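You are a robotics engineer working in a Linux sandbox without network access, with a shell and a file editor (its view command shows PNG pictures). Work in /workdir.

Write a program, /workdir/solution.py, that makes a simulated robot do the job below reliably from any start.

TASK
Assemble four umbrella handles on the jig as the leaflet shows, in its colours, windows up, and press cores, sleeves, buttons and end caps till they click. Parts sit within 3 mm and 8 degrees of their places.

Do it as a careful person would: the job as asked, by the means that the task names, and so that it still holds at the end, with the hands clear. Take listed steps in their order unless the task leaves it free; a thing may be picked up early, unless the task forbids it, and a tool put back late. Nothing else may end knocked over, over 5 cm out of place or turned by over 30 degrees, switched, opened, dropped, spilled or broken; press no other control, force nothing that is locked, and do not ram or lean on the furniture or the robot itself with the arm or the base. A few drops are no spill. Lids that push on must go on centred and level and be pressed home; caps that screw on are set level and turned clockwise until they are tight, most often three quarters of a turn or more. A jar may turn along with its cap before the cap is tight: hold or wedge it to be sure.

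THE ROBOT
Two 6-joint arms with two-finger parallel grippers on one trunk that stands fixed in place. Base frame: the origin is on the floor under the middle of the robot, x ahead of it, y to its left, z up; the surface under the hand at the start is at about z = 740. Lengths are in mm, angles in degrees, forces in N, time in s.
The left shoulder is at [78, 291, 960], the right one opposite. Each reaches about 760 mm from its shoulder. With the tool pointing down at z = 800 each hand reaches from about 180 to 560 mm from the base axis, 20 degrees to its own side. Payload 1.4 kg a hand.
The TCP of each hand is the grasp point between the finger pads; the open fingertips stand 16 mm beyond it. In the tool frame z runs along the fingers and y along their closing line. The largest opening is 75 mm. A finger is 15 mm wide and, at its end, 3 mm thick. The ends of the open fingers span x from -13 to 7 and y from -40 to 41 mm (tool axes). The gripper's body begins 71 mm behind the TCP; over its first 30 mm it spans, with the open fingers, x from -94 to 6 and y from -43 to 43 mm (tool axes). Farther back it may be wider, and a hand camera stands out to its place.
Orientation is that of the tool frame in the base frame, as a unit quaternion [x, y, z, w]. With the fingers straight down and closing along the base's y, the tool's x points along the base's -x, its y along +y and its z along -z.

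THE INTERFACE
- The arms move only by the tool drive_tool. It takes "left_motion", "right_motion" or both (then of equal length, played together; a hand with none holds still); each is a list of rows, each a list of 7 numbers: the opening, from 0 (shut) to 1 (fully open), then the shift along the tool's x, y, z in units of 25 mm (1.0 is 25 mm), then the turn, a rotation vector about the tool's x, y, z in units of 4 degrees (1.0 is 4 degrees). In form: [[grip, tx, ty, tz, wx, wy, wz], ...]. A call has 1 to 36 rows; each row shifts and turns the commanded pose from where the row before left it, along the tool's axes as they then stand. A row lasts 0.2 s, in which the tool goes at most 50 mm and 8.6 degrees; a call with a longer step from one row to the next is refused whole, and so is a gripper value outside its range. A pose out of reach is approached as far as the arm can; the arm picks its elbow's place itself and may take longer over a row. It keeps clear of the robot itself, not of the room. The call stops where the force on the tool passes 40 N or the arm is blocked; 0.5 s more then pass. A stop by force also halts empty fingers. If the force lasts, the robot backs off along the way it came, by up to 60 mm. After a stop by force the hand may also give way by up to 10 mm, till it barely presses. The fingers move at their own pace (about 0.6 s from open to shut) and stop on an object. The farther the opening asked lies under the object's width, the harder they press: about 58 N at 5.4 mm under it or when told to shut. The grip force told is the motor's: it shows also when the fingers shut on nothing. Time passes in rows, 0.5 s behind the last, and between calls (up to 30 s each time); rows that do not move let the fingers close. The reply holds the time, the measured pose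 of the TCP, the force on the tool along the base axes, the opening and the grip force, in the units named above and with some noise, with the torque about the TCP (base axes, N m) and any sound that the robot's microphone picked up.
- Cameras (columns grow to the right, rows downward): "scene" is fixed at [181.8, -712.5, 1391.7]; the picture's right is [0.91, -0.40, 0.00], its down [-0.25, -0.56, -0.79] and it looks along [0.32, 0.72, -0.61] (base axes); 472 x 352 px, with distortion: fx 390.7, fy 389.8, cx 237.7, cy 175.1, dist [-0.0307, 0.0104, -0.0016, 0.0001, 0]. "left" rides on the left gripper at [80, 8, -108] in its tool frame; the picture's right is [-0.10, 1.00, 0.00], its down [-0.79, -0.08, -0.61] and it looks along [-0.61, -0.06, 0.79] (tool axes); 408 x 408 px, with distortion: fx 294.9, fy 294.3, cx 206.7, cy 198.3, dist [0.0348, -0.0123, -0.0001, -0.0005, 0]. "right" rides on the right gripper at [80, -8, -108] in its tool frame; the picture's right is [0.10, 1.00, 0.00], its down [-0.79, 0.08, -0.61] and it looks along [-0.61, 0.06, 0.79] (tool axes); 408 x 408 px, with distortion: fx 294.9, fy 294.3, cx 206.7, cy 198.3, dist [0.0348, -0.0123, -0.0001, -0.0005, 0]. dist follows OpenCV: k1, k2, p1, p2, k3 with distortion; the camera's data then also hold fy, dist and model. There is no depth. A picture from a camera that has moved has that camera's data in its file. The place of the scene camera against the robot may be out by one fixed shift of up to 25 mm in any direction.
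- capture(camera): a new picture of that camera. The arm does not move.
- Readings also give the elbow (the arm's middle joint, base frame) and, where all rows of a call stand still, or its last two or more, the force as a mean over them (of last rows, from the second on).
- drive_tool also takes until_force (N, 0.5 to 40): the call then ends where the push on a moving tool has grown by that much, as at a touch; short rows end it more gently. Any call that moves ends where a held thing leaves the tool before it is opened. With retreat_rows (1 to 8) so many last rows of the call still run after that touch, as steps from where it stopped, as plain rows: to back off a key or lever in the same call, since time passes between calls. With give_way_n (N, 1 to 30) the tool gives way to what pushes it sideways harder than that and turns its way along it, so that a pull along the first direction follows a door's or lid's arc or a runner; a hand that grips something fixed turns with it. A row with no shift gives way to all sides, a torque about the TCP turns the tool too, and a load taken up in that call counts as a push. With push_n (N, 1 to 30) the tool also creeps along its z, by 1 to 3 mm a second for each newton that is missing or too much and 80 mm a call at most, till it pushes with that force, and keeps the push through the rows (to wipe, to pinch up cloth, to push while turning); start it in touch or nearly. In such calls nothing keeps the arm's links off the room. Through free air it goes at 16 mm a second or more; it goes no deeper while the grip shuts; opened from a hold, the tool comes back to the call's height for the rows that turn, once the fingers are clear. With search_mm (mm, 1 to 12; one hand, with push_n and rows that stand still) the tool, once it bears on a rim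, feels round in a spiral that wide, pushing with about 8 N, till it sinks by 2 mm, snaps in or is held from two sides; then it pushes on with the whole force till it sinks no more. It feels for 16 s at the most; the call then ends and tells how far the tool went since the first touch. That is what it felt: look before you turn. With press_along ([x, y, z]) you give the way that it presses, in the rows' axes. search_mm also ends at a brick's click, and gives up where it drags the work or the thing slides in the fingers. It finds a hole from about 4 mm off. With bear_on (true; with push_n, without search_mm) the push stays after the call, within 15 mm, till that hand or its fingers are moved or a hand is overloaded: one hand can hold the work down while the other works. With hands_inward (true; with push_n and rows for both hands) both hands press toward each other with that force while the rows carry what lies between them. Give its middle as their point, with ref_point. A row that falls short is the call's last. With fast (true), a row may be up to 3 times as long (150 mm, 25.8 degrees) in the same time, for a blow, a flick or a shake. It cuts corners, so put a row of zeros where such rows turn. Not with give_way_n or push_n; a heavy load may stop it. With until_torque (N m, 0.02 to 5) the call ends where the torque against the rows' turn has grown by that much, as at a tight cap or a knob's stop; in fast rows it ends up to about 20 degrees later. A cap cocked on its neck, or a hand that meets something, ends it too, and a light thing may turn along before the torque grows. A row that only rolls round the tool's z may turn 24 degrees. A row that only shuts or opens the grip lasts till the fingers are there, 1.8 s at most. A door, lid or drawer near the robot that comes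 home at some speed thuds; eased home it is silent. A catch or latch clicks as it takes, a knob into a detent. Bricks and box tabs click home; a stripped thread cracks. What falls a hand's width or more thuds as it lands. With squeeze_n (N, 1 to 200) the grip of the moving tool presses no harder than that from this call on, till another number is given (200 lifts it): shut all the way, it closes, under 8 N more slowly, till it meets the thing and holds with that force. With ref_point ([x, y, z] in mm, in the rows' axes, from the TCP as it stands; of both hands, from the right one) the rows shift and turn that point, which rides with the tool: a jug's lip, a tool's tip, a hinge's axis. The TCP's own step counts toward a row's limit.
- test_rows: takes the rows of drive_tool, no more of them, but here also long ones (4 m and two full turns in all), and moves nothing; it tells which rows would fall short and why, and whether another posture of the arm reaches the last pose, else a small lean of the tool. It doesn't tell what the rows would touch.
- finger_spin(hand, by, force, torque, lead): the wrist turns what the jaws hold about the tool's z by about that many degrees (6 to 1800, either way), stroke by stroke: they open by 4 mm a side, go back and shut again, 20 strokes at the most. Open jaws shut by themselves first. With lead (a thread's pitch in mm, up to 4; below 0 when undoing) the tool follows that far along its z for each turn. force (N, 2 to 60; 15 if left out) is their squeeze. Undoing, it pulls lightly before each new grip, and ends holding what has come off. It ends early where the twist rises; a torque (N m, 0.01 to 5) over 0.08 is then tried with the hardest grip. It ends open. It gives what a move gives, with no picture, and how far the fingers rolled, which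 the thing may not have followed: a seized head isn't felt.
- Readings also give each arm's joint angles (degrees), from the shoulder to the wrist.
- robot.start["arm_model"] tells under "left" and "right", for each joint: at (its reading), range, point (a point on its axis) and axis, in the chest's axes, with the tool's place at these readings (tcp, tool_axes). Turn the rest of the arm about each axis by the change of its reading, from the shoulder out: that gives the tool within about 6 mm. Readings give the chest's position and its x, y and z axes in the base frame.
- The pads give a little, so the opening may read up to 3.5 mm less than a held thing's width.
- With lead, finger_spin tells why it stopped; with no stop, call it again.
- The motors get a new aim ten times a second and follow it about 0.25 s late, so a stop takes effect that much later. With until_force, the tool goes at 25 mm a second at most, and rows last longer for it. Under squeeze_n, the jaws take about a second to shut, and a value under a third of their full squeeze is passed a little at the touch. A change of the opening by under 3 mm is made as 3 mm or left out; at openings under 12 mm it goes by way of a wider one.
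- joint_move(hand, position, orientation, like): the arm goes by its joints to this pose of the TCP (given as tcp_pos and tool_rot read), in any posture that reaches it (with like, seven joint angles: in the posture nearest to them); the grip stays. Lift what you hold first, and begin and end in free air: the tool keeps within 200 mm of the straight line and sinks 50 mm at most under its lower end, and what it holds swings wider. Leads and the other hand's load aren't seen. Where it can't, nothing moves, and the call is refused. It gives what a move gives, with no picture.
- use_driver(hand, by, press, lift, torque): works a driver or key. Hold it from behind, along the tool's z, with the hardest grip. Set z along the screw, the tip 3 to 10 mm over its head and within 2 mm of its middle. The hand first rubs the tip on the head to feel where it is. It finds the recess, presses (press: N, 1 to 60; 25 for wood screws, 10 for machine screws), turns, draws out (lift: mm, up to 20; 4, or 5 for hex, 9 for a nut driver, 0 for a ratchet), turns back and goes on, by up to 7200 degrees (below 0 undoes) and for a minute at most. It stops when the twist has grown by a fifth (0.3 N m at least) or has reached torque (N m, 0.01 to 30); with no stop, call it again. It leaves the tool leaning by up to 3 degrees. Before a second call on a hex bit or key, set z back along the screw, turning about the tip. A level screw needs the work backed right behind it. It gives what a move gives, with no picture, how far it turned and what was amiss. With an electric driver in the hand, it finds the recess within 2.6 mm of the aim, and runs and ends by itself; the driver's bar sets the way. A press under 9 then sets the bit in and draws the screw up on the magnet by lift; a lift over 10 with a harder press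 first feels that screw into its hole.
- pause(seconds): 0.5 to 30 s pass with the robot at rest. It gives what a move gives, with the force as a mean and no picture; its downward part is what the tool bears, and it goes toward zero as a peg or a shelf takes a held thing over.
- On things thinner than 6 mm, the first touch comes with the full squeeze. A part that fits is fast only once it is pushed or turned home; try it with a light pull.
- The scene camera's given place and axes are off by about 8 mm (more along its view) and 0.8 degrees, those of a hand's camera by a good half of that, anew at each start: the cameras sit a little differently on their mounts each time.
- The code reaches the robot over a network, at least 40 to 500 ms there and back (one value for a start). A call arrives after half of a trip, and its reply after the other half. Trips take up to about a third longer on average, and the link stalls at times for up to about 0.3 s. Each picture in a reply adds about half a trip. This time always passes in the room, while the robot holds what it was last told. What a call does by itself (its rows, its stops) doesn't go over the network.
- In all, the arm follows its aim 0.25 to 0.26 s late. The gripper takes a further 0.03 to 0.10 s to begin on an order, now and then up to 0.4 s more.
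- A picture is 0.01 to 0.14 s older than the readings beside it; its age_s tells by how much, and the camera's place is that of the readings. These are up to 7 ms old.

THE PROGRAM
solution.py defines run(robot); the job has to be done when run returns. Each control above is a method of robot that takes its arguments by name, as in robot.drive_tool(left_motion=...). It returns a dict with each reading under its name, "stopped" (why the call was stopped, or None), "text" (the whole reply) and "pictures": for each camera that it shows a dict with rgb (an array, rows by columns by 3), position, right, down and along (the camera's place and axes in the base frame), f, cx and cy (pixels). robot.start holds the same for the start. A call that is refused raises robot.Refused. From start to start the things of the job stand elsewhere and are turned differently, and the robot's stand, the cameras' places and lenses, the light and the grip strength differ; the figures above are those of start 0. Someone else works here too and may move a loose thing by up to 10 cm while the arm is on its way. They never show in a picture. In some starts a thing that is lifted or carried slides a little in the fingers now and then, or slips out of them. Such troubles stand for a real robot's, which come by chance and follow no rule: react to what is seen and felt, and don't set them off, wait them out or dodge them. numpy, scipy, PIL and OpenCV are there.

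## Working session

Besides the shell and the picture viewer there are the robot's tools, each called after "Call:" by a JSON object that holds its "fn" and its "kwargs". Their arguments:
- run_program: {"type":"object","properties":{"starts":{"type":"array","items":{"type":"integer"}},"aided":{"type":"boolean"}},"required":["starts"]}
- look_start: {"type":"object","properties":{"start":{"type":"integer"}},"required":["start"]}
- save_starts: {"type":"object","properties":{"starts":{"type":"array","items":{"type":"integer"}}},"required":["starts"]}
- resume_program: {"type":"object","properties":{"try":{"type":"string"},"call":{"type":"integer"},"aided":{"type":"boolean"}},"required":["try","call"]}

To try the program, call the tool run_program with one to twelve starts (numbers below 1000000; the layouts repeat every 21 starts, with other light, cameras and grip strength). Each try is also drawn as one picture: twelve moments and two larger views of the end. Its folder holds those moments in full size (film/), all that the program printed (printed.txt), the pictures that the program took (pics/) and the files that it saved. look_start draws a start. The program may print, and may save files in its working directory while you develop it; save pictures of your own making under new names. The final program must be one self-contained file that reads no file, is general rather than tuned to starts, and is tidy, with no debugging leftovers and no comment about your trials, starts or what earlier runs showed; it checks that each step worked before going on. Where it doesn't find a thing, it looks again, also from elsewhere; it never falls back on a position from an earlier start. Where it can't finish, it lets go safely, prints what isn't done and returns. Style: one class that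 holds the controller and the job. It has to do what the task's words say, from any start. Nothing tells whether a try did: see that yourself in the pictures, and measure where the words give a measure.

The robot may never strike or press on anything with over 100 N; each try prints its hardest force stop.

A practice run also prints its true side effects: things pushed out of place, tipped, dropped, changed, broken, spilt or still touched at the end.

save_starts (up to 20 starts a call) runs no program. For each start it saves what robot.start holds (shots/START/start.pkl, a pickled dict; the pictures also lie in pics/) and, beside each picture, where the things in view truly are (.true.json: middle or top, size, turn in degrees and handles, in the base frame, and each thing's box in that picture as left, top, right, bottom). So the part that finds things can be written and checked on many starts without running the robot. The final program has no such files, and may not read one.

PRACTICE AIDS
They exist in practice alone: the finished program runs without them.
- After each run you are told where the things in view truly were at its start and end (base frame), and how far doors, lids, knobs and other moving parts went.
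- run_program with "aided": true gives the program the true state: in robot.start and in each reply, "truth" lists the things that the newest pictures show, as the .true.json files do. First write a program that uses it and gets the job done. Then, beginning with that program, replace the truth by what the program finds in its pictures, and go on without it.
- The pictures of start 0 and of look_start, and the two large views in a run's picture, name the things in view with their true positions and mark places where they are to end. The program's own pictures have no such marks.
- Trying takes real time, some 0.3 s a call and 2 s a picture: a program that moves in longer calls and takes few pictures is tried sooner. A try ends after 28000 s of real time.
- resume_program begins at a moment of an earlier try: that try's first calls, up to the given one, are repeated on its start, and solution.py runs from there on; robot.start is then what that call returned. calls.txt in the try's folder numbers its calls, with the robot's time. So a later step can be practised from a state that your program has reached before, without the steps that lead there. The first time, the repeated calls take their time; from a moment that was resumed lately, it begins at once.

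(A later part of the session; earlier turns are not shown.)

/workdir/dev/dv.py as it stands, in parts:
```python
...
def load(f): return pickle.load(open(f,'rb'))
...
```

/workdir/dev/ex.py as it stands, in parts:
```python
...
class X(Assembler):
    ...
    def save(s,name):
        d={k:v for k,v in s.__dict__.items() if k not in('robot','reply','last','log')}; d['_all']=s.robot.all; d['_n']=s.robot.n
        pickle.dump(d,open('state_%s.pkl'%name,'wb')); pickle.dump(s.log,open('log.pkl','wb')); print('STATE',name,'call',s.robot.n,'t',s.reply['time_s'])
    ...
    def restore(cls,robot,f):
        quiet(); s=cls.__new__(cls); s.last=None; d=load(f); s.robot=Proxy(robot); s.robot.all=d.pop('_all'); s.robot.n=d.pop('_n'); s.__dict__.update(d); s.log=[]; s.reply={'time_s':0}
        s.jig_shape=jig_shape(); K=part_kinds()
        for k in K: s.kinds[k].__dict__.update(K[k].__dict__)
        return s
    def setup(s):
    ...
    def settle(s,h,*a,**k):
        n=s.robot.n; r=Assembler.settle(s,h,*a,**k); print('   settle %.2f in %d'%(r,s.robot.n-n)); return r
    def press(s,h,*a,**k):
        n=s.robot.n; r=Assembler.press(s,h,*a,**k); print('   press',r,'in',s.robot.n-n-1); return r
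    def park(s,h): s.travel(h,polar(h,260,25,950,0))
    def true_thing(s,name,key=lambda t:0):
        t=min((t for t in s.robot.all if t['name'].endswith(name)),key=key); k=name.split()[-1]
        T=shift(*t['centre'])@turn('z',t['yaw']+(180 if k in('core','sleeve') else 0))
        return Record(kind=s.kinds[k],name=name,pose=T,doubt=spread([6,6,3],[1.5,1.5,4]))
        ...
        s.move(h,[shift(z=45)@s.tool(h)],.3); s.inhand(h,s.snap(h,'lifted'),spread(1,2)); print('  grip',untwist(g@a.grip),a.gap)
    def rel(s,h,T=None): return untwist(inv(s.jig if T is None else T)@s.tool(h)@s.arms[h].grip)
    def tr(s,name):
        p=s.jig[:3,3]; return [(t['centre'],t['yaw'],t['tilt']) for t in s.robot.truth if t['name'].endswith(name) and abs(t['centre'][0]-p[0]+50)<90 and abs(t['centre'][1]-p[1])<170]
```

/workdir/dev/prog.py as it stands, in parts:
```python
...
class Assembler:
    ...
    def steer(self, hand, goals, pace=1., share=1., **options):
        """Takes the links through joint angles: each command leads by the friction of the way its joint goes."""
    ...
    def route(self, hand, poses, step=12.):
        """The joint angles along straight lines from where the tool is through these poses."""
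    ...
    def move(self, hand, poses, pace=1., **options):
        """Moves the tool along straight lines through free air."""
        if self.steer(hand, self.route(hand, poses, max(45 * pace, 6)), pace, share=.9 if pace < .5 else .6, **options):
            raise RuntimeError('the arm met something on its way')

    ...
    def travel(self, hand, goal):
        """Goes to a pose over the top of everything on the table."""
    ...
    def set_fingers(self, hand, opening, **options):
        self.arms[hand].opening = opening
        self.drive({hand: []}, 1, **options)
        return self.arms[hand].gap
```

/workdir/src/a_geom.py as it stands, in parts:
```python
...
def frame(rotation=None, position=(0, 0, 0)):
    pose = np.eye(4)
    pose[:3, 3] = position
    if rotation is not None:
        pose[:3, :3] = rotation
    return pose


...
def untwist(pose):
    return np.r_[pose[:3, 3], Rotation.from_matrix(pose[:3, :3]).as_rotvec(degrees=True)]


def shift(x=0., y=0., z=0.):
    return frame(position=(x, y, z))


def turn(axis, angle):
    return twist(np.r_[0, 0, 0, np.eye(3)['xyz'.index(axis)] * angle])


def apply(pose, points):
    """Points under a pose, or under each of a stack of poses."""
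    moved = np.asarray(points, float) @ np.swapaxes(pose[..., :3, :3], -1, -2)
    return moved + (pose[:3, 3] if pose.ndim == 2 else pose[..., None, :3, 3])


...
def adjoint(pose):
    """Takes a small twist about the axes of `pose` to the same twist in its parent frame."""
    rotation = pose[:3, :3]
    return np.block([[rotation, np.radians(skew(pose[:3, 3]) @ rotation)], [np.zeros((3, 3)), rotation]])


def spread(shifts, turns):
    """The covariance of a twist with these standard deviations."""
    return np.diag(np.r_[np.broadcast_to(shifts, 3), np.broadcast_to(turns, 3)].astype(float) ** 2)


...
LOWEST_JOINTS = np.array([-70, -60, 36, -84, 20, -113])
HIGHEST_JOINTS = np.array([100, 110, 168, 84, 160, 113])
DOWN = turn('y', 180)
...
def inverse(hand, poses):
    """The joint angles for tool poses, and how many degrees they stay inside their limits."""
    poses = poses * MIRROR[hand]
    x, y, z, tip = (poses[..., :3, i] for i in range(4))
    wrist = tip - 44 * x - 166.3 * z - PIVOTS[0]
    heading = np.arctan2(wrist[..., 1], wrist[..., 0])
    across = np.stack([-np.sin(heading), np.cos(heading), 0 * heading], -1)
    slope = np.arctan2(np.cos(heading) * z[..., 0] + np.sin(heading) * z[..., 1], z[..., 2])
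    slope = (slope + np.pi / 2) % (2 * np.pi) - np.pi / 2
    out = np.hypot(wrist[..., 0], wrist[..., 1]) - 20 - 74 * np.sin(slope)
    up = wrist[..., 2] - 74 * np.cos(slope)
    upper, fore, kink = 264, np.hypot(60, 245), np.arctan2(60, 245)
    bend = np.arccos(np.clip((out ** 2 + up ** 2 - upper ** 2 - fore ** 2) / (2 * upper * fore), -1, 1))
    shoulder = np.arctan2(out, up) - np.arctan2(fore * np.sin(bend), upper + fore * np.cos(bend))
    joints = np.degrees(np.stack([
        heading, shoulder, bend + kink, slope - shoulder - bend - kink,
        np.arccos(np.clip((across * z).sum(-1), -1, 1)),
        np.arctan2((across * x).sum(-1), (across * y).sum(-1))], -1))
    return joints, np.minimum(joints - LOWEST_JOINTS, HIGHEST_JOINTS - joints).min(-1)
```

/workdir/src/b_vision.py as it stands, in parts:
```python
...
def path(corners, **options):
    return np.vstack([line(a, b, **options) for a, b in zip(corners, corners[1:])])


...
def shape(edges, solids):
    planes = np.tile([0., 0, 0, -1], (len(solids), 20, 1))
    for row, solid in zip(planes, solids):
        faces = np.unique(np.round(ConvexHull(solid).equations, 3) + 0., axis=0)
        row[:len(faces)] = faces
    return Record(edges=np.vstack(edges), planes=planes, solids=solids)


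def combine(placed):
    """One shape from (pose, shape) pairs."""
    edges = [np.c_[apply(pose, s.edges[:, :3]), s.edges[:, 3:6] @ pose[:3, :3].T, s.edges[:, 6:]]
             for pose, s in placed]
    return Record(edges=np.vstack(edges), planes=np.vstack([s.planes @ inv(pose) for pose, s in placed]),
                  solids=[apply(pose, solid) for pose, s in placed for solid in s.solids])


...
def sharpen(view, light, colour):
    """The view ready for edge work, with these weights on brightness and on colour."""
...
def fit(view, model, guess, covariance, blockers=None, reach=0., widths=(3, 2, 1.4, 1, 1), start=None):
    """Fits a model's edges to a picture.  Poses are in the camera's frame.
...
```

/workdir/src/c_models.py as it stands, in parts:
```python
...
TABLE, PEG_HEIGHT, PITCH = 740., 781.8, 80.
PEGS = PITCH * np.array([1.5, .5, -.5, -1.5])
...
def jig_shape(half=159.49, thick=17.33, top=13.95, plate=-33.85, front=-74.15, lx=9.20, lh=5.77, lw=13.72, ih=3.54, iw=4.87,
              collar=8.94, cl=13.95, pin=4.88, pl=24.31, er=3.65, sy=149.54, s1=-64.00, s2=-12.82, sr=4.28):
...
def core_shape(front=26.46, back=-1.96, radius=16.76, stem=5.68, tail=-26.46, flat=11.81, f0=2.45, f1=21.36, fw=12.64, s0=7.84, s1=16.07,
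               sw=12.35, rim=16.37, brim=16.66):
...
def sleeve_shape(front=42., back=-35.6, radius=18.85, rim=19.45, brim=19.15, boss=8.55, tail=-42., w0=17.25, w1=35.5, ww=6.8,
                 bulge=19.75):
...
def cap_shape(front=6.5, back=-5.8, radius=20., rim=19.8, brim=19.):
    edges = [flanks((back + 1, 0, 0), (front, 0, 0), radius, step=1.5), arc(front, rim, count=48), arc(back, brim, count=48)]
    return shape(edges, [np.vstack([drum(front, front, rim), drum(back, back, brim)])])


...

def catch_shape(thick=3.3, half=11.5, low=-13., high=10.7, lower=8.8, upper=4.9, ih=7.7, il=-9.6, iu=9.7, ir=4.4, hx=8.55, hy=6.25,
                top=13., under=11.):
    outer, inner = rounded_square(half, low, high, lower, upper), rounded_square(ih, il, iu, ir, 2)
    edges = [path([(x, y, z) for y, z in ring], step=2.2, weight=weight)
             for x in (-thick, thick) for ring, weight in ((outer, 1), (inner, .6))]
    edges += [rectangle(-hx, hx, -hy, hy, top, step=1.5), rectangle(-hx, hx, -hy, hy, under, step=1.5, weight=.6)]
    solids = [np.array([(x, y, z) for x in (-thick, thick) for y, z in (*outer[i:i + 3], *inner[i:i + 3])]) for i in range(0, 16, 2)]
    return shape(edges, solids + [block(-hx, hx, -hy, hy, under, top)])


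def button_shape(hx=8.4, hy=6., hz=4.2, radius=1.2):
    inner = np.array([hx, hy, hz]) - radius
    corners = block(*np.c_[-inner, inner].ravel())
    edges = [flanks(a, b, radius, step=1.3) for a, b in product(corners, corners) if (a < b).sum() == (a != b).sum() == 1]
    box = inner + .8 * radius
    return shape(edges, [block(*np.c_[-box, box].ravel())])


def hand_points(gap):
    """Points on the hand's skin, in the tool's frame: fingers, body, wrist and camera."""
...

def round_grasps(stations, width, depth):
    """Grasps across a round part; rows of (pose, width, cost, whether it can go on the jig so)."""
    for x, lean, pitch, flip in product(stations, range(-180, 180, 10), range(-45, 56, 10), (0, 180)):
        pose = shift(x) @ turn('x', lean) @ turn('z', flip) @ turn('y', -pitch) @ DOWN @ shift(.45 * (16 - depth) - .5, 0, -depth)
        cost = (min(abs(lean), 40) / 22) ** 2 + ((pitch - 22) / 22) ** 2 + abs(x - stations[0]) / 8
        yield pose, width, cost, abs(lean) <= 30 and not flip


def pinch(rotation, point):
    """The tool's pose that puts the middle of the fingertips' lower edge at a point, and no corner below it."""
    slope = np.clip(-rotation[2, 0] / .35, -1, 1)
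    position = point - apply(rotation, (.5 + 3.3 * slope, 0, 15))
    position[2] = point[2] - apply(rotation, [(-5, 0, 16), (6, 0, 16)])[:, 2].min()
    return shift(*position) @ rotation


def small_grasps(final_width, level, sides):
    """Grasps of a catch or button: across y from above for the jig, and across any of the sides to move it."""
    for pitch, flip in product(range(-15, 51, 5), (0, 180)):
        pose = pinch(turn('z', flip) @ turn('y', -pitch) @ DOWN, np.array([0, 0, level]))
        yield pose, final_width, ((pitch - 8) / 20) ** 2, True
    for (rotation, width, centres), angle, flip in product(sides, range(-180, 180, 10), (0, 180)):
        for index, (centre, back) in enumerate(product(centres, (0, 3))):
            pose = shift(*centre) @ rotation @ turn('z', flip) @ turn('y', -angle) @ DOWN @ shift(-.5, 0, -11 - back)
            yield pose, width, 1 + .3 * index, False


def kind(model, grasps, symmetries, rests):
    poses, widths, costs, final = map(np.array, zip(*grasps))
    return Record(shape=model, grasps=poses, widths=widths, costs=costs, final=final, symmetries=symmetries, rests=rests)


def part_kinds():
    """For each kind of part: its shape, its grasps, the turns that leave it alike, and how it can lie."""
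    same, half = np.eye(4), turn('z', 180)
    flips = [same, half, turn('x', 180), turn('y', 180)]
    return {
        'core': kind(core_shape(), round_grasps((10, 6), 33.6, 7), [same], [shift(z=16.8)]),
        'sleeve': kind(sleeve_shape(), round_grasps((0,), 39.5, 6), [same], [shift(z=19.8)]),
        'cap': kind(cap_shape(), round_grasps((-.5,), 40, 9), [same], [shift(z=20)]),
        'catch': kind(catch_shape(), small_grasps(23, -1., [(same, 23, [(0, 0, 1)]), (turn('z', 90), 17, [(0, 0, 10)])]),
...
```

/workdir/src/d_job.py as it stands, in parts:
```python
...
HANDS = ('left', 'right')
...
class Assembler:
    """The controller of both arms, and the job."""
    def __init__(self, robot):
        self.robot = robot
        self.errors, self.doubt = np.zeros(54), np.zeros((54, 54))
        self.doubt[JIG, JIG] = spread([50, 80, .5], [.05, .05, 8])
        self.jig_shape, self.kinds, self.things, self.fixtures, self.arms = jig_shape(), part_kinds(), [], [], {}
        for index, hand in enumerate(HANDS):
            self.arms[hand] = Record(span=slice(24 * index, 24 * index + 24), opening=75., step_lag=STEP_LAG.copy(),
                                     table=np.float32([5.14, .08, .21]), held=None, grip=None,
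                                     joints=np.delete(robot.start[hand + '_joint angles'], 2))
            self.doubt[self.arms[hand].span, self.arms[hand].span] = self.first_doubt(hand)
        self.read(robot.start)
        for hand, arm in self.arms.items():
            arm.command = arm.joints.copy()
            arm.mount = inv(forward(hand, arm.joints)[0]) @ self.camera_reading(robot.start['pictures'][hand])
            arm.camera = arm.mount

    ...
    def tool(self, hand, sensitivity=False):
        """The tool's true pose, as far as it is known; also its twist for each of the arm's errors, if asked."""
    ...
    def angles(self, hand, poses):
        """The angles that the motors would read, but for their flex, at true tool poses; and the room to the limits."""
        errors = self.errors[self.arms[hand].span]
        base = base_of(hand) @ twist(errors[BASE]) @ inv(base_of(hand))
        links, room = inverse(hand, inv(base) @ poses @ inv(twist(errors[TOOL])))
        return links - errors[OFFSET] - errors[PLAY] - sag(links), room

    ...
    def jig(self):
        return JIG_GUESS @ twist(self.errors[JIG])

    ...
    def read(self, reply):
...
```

```bash
cd /workdir && python - <<'EOF'
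p='/workdir/src/a_geom.py'; s=open(p).read()
s=s.replace('''    bend = np.arccos(np.clip((out ** 2 + up ** 2 - upper ** 2 - fore ** 2) / (2 * upper * fore), -1, 1))
''','''    stretch = (out ** 2 + up ** 2 - upper ** 2 - fore ** 2) / (2 * upper * fore)
    bend = np.arccos(np.clip(stretch, -1, .96))
''').replace('''    return joints, np.minimum(joints - LOWEST_JOINTS, HIGHEST_JOINTS - joints).min(-1)''','''    room = np.minimum(joints - LOWEST_JOINTS, HIGHEST_JOINTS - joints).min(-1)
    return joints, room - 60 * np.maximum(stretch - .96, 0)''')
open(p,'w').write(s)
p='/workdir/src/b_vision.py'; s=open(p).read()
s=s.replace("np.tile([0., 0, 0, -1], (len(solids), 20, 1))","np.tile([0., 0, 0, -99], (len(solids), 20, 1))")
open(p,'w').write(s)
p='/workdir/src/c_models.py'; s=open(p).read()
s=s.replace("""thick=3.3, half=11.5, low=-13., high=10.7, lower=8.8, upper=4.9, ih=7.7, il=-9.6, iu=9.7, ir=4.4, hx=8.55, hy=6.25,
                top=13., under=11.""","""thick=3.35, half=11.3, low=-13., high=11.3, lower=8.7, upper=6., ih=7.8, il=-10.8, iu=8.8, ir=4., hx=8.7, hy=6.45,
                top=11.6, under=10.2""")
s=s.replace("hx=8.4, hy=6., hz=4.2, radius=1.2","hx=8.16, hy=5.58, hz=4.15, radius=1.4")
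a=s.index("def round_grasps(")
s=s[:a]+'''def round_grasps(stations, width, depth):
    """Grasps across a round part; rows of (pose, width, cost, whether it can go on the jig so)."""
    for x, lean, pitch, flip in product(stations, range(-180, 180, 10), range(-24, 56, 6), (0, 180)):
        pose = shift(x) @ turn('x', lean) @ turn('z', flip) @ turn('y', -pitch) @ DOWN @ shift(.45 * (16 - depth) - .5, 0, -depth)
        yield pose, width, ((pitch - 30) / 22) ** 2 + abs(x - stations[0]) / 8, abs(lean) <= 30 and not flip


def pinch(rotation, point):
    """The tool's pose that puts the middle of the fingertips' lower edge at a point, and no corner below it."""
    slope = np.clip(-rotation[2, 0] / .35, -1, 1)
    position = point - apply(rotation, (.5 + 2.5 * slope, 0, 15 - 1.5 * abs(slope)))
    position[2] = point[2] - apply(rotation, [(-5, 0, 16), (6, 0, 16)])[:, 2].min()
    return shift(*position) @ rotation


def small_grasps(level, sides):
    """Grasps of a catch or button: across y from above for the jig, and across any of the sides to move it."""
    for pitch in range(-20, 56, 5):
        yield pinch(turn('y', -pitch) @ DOWN, np.array([0, 0, level])), sides[0][1], ((pitch - 10) / 25) ** 2, True
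    for (rotation, width, centre), angle, flip, bite in product(sides, range(-180, 180, 6), (0, 180), (6, 3.5, 1)):
        pose = shift(*centre) @ rotation @ turn('z', flip) @ turn('y', -angle) @ DOWN @ shift(-.5, 0, bite - 16)
        yield pose, width, (6 - bite) ** 2 / 10, False


def kind(name, model, grasps, seat, **facts):
    """A kind of part.

    It goes to its seat (from the peg's root) along `way`, nose first.  It is clear of its mate
    `clear` before the seat, meets it `entry` before the seat and is let go `short` before it.
    """
    poses, widths, costs, final = map(np.array, zip(*grasps))
    return Record(name=name, shape=model, grasps=poses, widths=widths, costs=costs, final=final, seat=np.array(seat), **facts)


def part_kinds():
    """The kinds of parts in the leaflet's order, with the turns that leave each alike and the ways it can lie."""
    same, half = np.eye(4), turn('z', 180)
    pushed = dict(way=np.array([1., 0, 0]), short=0., contrast=(1., 1.), tolerance=(2, .5, .5, 2, 1.5, 1.5))
    dropped = dict(way=np.array([0., 0, -1]), contrast=(.35, 3.5))
    kinds = [
        kind('core', core_shape(), round_grasps((9,), 33.2, 7), (-41.8, 0, 0), nose=26.5, clear=20, entry=9,
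             symmetries=[same], rests=[shift(z=16.8)], **pushed),
        kind('catch', catch_shape(), small_grasps(-1., [(same, 22.5, (0, 0, 0)), (turn('z', 90), 17, (0, 0, 10))]),
             (-29.85, 0, 2), nose=13, clear=34, entry=23, short=11.5, tolerance=(.45, .9, 1.5, 3, 2, 1.5), symmetries=[same, half],
             rests=[shift(z=13), shift(z=6.2) @ turn('y', 77), shift(z=11.3) @ turn('x', 90)], **dropped),
        kind('sleeve', sleeve_shape(), round_grasps((-4,), 39.3, 7), (-56.2, 0, 0), nose=42, clear=62, entry=29.6,
             symmetries=[same], rests=[shift(z=19.8)], **pushed),
        kind('button', button_shape(), small_grasps(-.3, [(same, 11.2, (0, 0, 0)), (turn('z', 90), 16.3, (0, 0, 0)),
                                                          (turn('x', 90), 8.4, (0, 0, 0))]),
             (-29.85, 0, 18.5), nose=4.2, clear=18, entry=5.5, short=0., tolerance=(.5, .5, 1.2, 3, 3, 1.5),
             symmetries=[same, half, turn('x', 180), turn('y', 180)],
             rests=[shift(z=4.2), shift(z=5.6) @ turn('x', 90), shift(z=8.2) @ turn('y', 90)], **dropped),
        kind('cap', cap_shape(), round_grasps((-.5,), 40, 7), (-98.3, 0, 0), nose=6.5, clear=20, entry=6.5,
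             symmetries=[turn('x', roll) for roll in range(-30, 31, 10)], rests=[shift(z=20)], **pushed)]
    return {entry.name: entry for entry in kinds}


'''
open(p,'w').write(s)
EOF
cat > src/f_plan.py <<'EOF'

    # ------------------------------------------------------------------------------ choosing grasps

    def seat(self, kind, slot, back=0.):
        return self.jig @ shift(y=PEGS[slot]) @ shift(*(kind.seat - back * kind.way))

    def surroundings(self, skip=()):
        """Everything known to stand on the table, but the things to skip."""
        placed = [(thing.pose, thing.kind.shape) for thing in self.things
                  if thing.slot is None and not any(thing is other for other in skip)]
        return combine(placed + self.fixtures + [(self.jig, self.work)])

    @staticmethod
    def distance(points, scene):
        """How far points are from the table and from a scene's solids."""
        flat = points.reshape(-1, 3).astype(np.float32)
        gaps = flat[:, 2] - TABLE
        for planes, solid in zip(scene.planes.astype(np.float32), scene.solids):
            near = ((flat > solid.min(0) - 15) & (flat < solid.max(0) + 15)).all(1)
            gaps[near] = np.minimum(gaps[near], (flat[near] @ planes[:, :3].T + planes[:, 3]).max(1))
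        return gaps.reshape(points.shape[:-1])

    def crowding(self, pose, opening, scene):
        """The cost of how near to other things the hand comes at a pose."""
        points = hand_points(opening)
        worst = (self.distance(apply(pose, points), scene) - np.minimum(.06 * (16 - points[:, 2]), 6)).min()
        return np.inf if worst < .2 else .25 * max(0, 3.5 - worst) ** 2

    def awkwardness(self, hand, poses):
        """The cost of tool poses for an arm: near its limits, near the trunk, or leaning sideways."""
        room = np.minimum(self.angles(hand, poses)[1], self.angles(hand, shift(z=45) @ poses)[1] + 4)
        near = np.maximum(170 - poses[..., 0, :] @ (95, 0, -120, 1), 0)
        cost = (np.maximum(14 - room, 0) / 8) ** 2 + (near / 25) ** 2 + (poses[..., 2, 1] / .33) ** 2
        low = np.minimum(poses[..., 2, :] @ (100, 0, -116, 1), poses[..., 2, :] @ (-94, 0, -68, 1)) < TABLE + 5
        return np.where((room < 1) | low | (poses[..., 2, 2] > -.4), np.inf, cost)

    def plan(self, thing, targets, extra=0., final=False, pose=None):
        """The cheapest way to take a thing to one of the target poses, or None."""
        kind, scene = thing.kind, self.surroundings([thing])
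        numbers = np.flatnonzero(kind.final == final)
        options = []
        for hand, symmetry in product(HANDS, kind.symmetries):
            start = (thing.pose if pose is None else pose) @ symmetry
            costs = kind.costs[numbers] + self.awkwardness(hand, start @ kind.grasps[numbers])
            usable = numbers[np.isfinite(costs)]
            costs = costs[np.isfinite(costs)] + self.awkwardness(hand, targets[:, None] @ kind.grasps[usable]) + np.reshape(extra, (-1, 1))
            for column, number in enumerate(usable):
                options += [Record(cost=costs[row, column], hand=hand, symmetry=symmetry, start=start, target=targets[row],
                                   grasp=kind.grasps[number], width=kind.widths[number])
                            for row in np.argsort(costs[:, column])[:2] if np.isfinite(costs[row, column])]
        best = None
        for option in sorted(options, key=lambda option: option.cost)[:600]:
            if best and option.cost > best.cost:
                break
            cost, option.opening = min((self.crowding(option.start @ option.grasp, option.width + play, scene) + (14 - play) / 5,
                                        option.width + play) for play in (14, 8))
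            if np.isfinite(cost):
                raised = shift(z=4 if final else 0) @ option.target @ option.grasp
                option.cost += cost + self.crowding(raised, option.width + 8, scene)
                if np.isfinite(option.cost) and (best is None or option.cost < best.cost):
                    best = option
        return best
EOF
cat > src/g_handle.py <<'EOF'

    # ------------------------------------------------------------------------------ handling parts

    def blockers(self, view, skip):
        """The planes of the held part and of the loose things near the camera, in its frame."""
        arm, planes = self.arms[view.hand], [np.zeros((0, 20, 4))]
        for thing in self.things:
            if thing is not skip and thing.slot is None:
                pose = inv(arm.camera) @ arm.grip if thing is arm.held else inv(view.pose) @ thing.pose
                if norm(pose[:3, 3]) < 260:
                    planes.append(thing.kind.shape.planes @ inv(pose))
        return np.vstack(planes)

    def locate(self, thing, view):
        """Corrects a thing's pose by a view; gives the fit's quality."""
        guess, doubt = inv(view.pose) @ thing.pose, thing.doubt + spread(.7, .3)
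        reach = min(30, 2.5 * np.sqrt(np.trace(doubt[:3, :3])) * view.lens['f'] / guess[2, 3])
        result = fit(sharpen(view, *thing.kind.contrast), thing.kind.shape, guess, doubt, self.blockers(view, thing), reach,
                     (3, 2, 1.4, 1, 1))
        thing.pose, thing.doubt = view.pose @ result.pose, inv(inv(doubt) + result.information / 4)
        return result.quality

    def check_grip(self, view, doubt):
        """Corrects where the held part sits in the fingers; gives the fit's quality."""
        arm = self.arms[view.hand]
        result = fit(sharpen(view, *arm.held.kind.contrast), arm.held.kind.shape, inv(arm.camera) @ arm.grip, doubt,
                     reach=5, widths=(2.5, 2, 1.4, 1, 1))
        arm.grip = arm.camera @ result.pose
        return result.quality

    def pick(self, thing, plan):
        hand, arm = plan.hand, self.arms[plan.hand]
        thing.pose, thing.doubt = thing.pose @ plan.symmetry, adjoint(inv(plan.symmetry)) @ thing.doubt @ adjoint(inv(plan.symmetry)).T
        arm.opening = min(75, plan.width + 30)
        self.travel(hand, shift(z=55) @ thing.pose @ plan.grasp)
        self.locate(thing, self.look(hand))
        self.move(hand, [shift(z=26) @ thing.pose @ plan.grasp], .4)
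        self.locate(thing, self.look(hand))
        arm.opening = plan.opening
        self.move(hand, [shift(z=2) @ thing.pose @ plan.grasp], .2)
        self.locate(thing, self.look(hand))
        self.settle(hand, thing.pose @ plan.grasp, (1.2, 1, .8, 2.5, 2.5, 2.5))
        self.set_fingers(hand, 0)
        arm.held, arm.grip = thing, inv(self.tool(hand)) @ thing.pose
        arm.grip[1, 3] = 0
        self.move(hand, [shift(z=35) @ self.tool(hand)], .3)
        self.check_grip(self.look(hand), spread(1, 2.5))

    def sight(self, hand):
        """Measures the held part and the jig in one picture."""
        view = self.look(hand)
        self.check_grip(view, spread(.4, .8))
        return self.sight_jig(view, self.blockers(view, None))

    def remaining(self, hand, slot):
        """The twist from the seat to the held part."""
        arm = self.arms[hand]
        return untwist(inv(self.seat(arm.held.kind, slot)) @ self.tool(hand) @ arm.grip)

    def line_up(self, hand, slot, offset=(0, 0, 0)):
        """Brings the held part's nose right before its mate."""
        arm = self.arms[hand]
        kind, aside = arm.held.kind, shift(*offset)
        nose = shift(*kind.way * kind.nose)
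        for back in (kind.entry + 9, kind.entry + 3.5):
            self.move(hand, [self.seat(kind, slot, back) @ aside @ inv(arm.grip)], .25)
            self.sight(hand)
        for _ in range(2):
            self.settle(hand, self.seat(kind, slot, kind.entry + 2.5) @ aside @ nose, kind.tolerance, arm.grip @ nose)
            self.sight(hand)

    def slide(self, hand, slot, back):
        """Moves the held part straight on toward its seat."""
        arm = self.arms[hand]
        now = self.tool(hand) @ arm.grip
        length = -self.remaining(hand, slot)[:3] @ arm.held.kind.way - back
        way = self.jig[:3, :3] @ arm.held.kind.way
        return self.steer(hand, self.route(hand, [shift(*way * length) @ now @ inv(arm.grip)], 4), .1)

    def let_go(self, hand, play=9):
        arm = self.arms[hand]
        arm.held.pose, arm.held = self.tool(hand) @ arm.grip, None
        self.set_fingers(hand, arm.gap + play)

    def note_mounted(self, thing, slot):
        thing.slot = slot
        self.work = combine([(np.eye(4), self.work), (shift(y=PEGS[slot]) @ shift(*thing.kind.seat), thing.kind.shape)])
EOF
sed -i 's/self.jig_shape, self.kinds, self.things/self.work, self.kinds, self.things/; s/self\.jig_shape/self.work/g' src/d_job.py && python build.py && python - <<'EOF'
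p='/workdir/dev/ex.py'; s=open(p).read()
s=s.replace("s.jig_shape=jig_shape(); K=part_kinds()","K=part_kinds()")
a=s.index("    def true_thing"); b=s.index("    def rel(")
s=s[:a]+'''    def true_things(s,n):
        import json
        T=[]
        for t in sum([json.load(open(f))['things'] for f in glob.glob(f'/workdir/shots/{n%21}/pics/*.true.json')],[])+s.robot.all:
            if 'holder' not in t['name'] and not any(t['name']==o['name'] and norm(np.subtract(t['centre'],o['centre']))<5 for o in T): T.append(t)
        caps=np.array(sorted([t['centre'] for t in T if t['name']=='end cap'],key=lambda c:c[1])); J=s.jig[:3,3]; off=np.array([J[0]-round((J[0]-20)/50)*50-20,J[1]-round((J[1]-20)/50)*50-20,0])
        for t in T:
            k=t['name'].split()[-1]; yaw=t['yaw']+(180 if k in('core','sleeve') else 0)
            if k=='cap':
                if len(caps)<2: continue
                d=caps[-1]-caps[0]; yaw=np.degrees(np.arctan2(-d[0],d[1]))
            P=shift(*t['centre']+off)@turn('z',yaw)@shift(-5*(k=='core'))
            if k in('catch','button') and t['tilt'] not in(0,180): continue
            s.things.append(Record(kind=s.kinds[k],colour=t['name'].split()[0],pose=P,doubt=spread([5,5,2],[1,1,3]),slot=None))
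    def look(s,h):
        s.view=Assembler.look(s,h); return s.view
    def keep(s,name,**k):
        v=s.view; a=s.arms[v.hand]; s.npic+=1
        pickle.dump(dict(pic=v.lens,h=v.hand,gap=a.gap,truth=s.robot.truth,pose=v.pose,camera=a.camera,jig=s.jig,grip=a.grip,table=a.table,n=s.robot.n,**k),open('cap_%03d_%s.pkl'%(s.npic,name),'wb'))
    def locate(s,th,v):
        P=th.pose; q=Assembler.locate(s,th,v); print('   locate %s Q %.2f'%(th.kind.name,q),untwist(inv(P)@th.pose)); s.keep('loc_'+th.kind.name,thing=th.pose); return q
    def check_grip(s,v,d):
        a=s.arms[v.hand]; P=a.grip; q=Assembler.check_grip(s,v,d); print('   grip gap %.1f Q %.2f'%(a.gap,q),untwist(inv(P)@a.grip)); s.keep('grip_'+a.held.kind.name); return q
    def sight_jig(s,v,b=None):
        P=inv(v.pose)@s.jig; s.last=None; r=Assembler.sight_jig(s,v,b); print('   jig',r,'Q %.2f'%(s.last.quality if s.last else 0),untwist(inv(P)@inv(v.pose)@s.jig)); return r
    def near_truth(s,name,p):
        T=[t for t in s.robot.truth if t['name'].endswith(name) and norm(t['centre']-p)<45]
        return [(t['centre'],t['yaw'],t['tilt']) for t in T]
'''+s[b:]
s=s.replace("'reply','last','log')","'reply','last','log','view')")
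open(p,'w').write(s)
EOF
cat > solution.py <<'EOF'
import sys,os;sys.path.insert(0,'/workdir/dev')
from ex import *
def one(s,name,slot):
    kind=s.kinds[name]; T=np.array([s.seat(kind,slot,kind.short)]); t0=time.time()
    P=[(s.plan(th,T,final=True),th) for th in s.things if th.kind is kind and th.slot is None]; P=[p for p in P if p[0]]
    if not P: print('NO PLAN',name,slot); return False
    plan,th=min(P,key=lambda p:p[0].cost+(norm(p[1].pose[:2,3]-s.jig[:2,3])>110)); h=plan.hand; a=s.arms[h]
    print('==',name,slot,h,'cost %.1f'%plan.cost,untwist(plan.grasp@DOWN),th.pose[:3,3],'cpu %.1f'%(time.time()-t0),'call',s.robot.n)
    o='left' if h=='right' else 'right'
    if s.tool(o)[2,3]<920: s.park(o)
    s.pick(th,plan)
    s.travel(h,shift(z=12)@s.seat(kind,slot,kind.clear)@inv(a.grip)); s.sight(h)
    if kind.way[0]: s.move(h,[s.seat(kind,slot,kind.clear)@inv(a.grip)],.3)
    s.line_up(h,slot); p=s.seat(kind,slot)[:3,3]; tr=lambda:s.near_truth(name,p)
    print('  lined',s.remaining(h,slot),tr()); s.save('%s%d'%(name,slot))
    for back in sorted({kind.entry-4,(kind.entry+kind.short)/2,kind.short},reverse=True)+[kind.short-1]:
        st=s.slide(h,slot,back); s.look(h); s.keep('in_'+name); print('  slid %.1f'%back,st,s.remaining(h,slot),tr())
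    if kind.way[0]:
        ok=s.press(h,s.jig[:3,0]); s.look(h); print('  pressed',s.remaining(h,slot),tr())
    s.let_go(h); s.look(h); s.keep('open_'+name); print('  open',tr())
    s.move(h,[shift(z=30)@s.tool(h)],.3); v=s.look(h); s.keep('after_'+name); print('  after',tr())
    if name=='button':
        s.set_fingers(h,0); R=frame(s.tool(h)[:3,:3]); at=lambda z:pinch(R,s.seat(kind,slot,z+4.2)[:3,3])
        s.move(h,[at(5)],.25); s.settle(h,at(4),(1,1,1.5,3,3,3)); s.move(h,[at(-1)],.1); print('  tip',s.tool(h)[:3,3]-at(0)[:3,3])
        s.press(h,-s.jig[:3,2]);  print('  tip',s.tool(h)[:3,3]-at(0)[:3,3]); a.opening=50; s.move(h,[shift(z=35)@s.tool(h)],.3); s.look(h); s.keep('after_button'); print('  after',tr())
    s.note_mounted(th,slot); return True
def run(robot):
    s=X(robot); s.setup(); s.true_things(int(os.getcwd().split('start')[-1]) if 'start' in os.getcwd() else 0); s.save('setup')
    for slot in (3,):
        for name in s.kinds:
            if not one(s,name,slot): break
    s.save('end')
EOF
python dev/mock.py; grep -E "==|NO|STATE" tmp/mock/out.txt | cut -c1-170
```

```text
STATE setup call 36 t 45.800000000000104
== core 3 left cost 0.0 [  2.43   0.     4.29   0.   -30.     0.  ] [ 326.01 -143.74  767.  ] cpu 0.1 call 36
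STATE core3 call 58 t 67.00000000000028
== catch 3 right cost 0.0 [ -0.76   0.    15.8    0.   -10.     0.  ] [335. -44. 753.] cpu 0.1 call 74
STATE catch3 call 99 t 102.40000000000043
== sleeve 3 left cost 0.0 [-10.57   0.     4.29   0.   -30.     0.  ] [343. 517. 770.] cpu 0.1 call 111
STATE sleeve3 call 134 t 134.6000000000004
== button 3 right cost 0.0 [ -0.76   0.    16.5    0.   -10.     0.  ] [ 395. -322.  744.] cpu 0.1 call 150
STATE button3 call 171 t 166.79999999999916
NO PLAN cap 3
STATE end call 192 t 182.39999999999867
```

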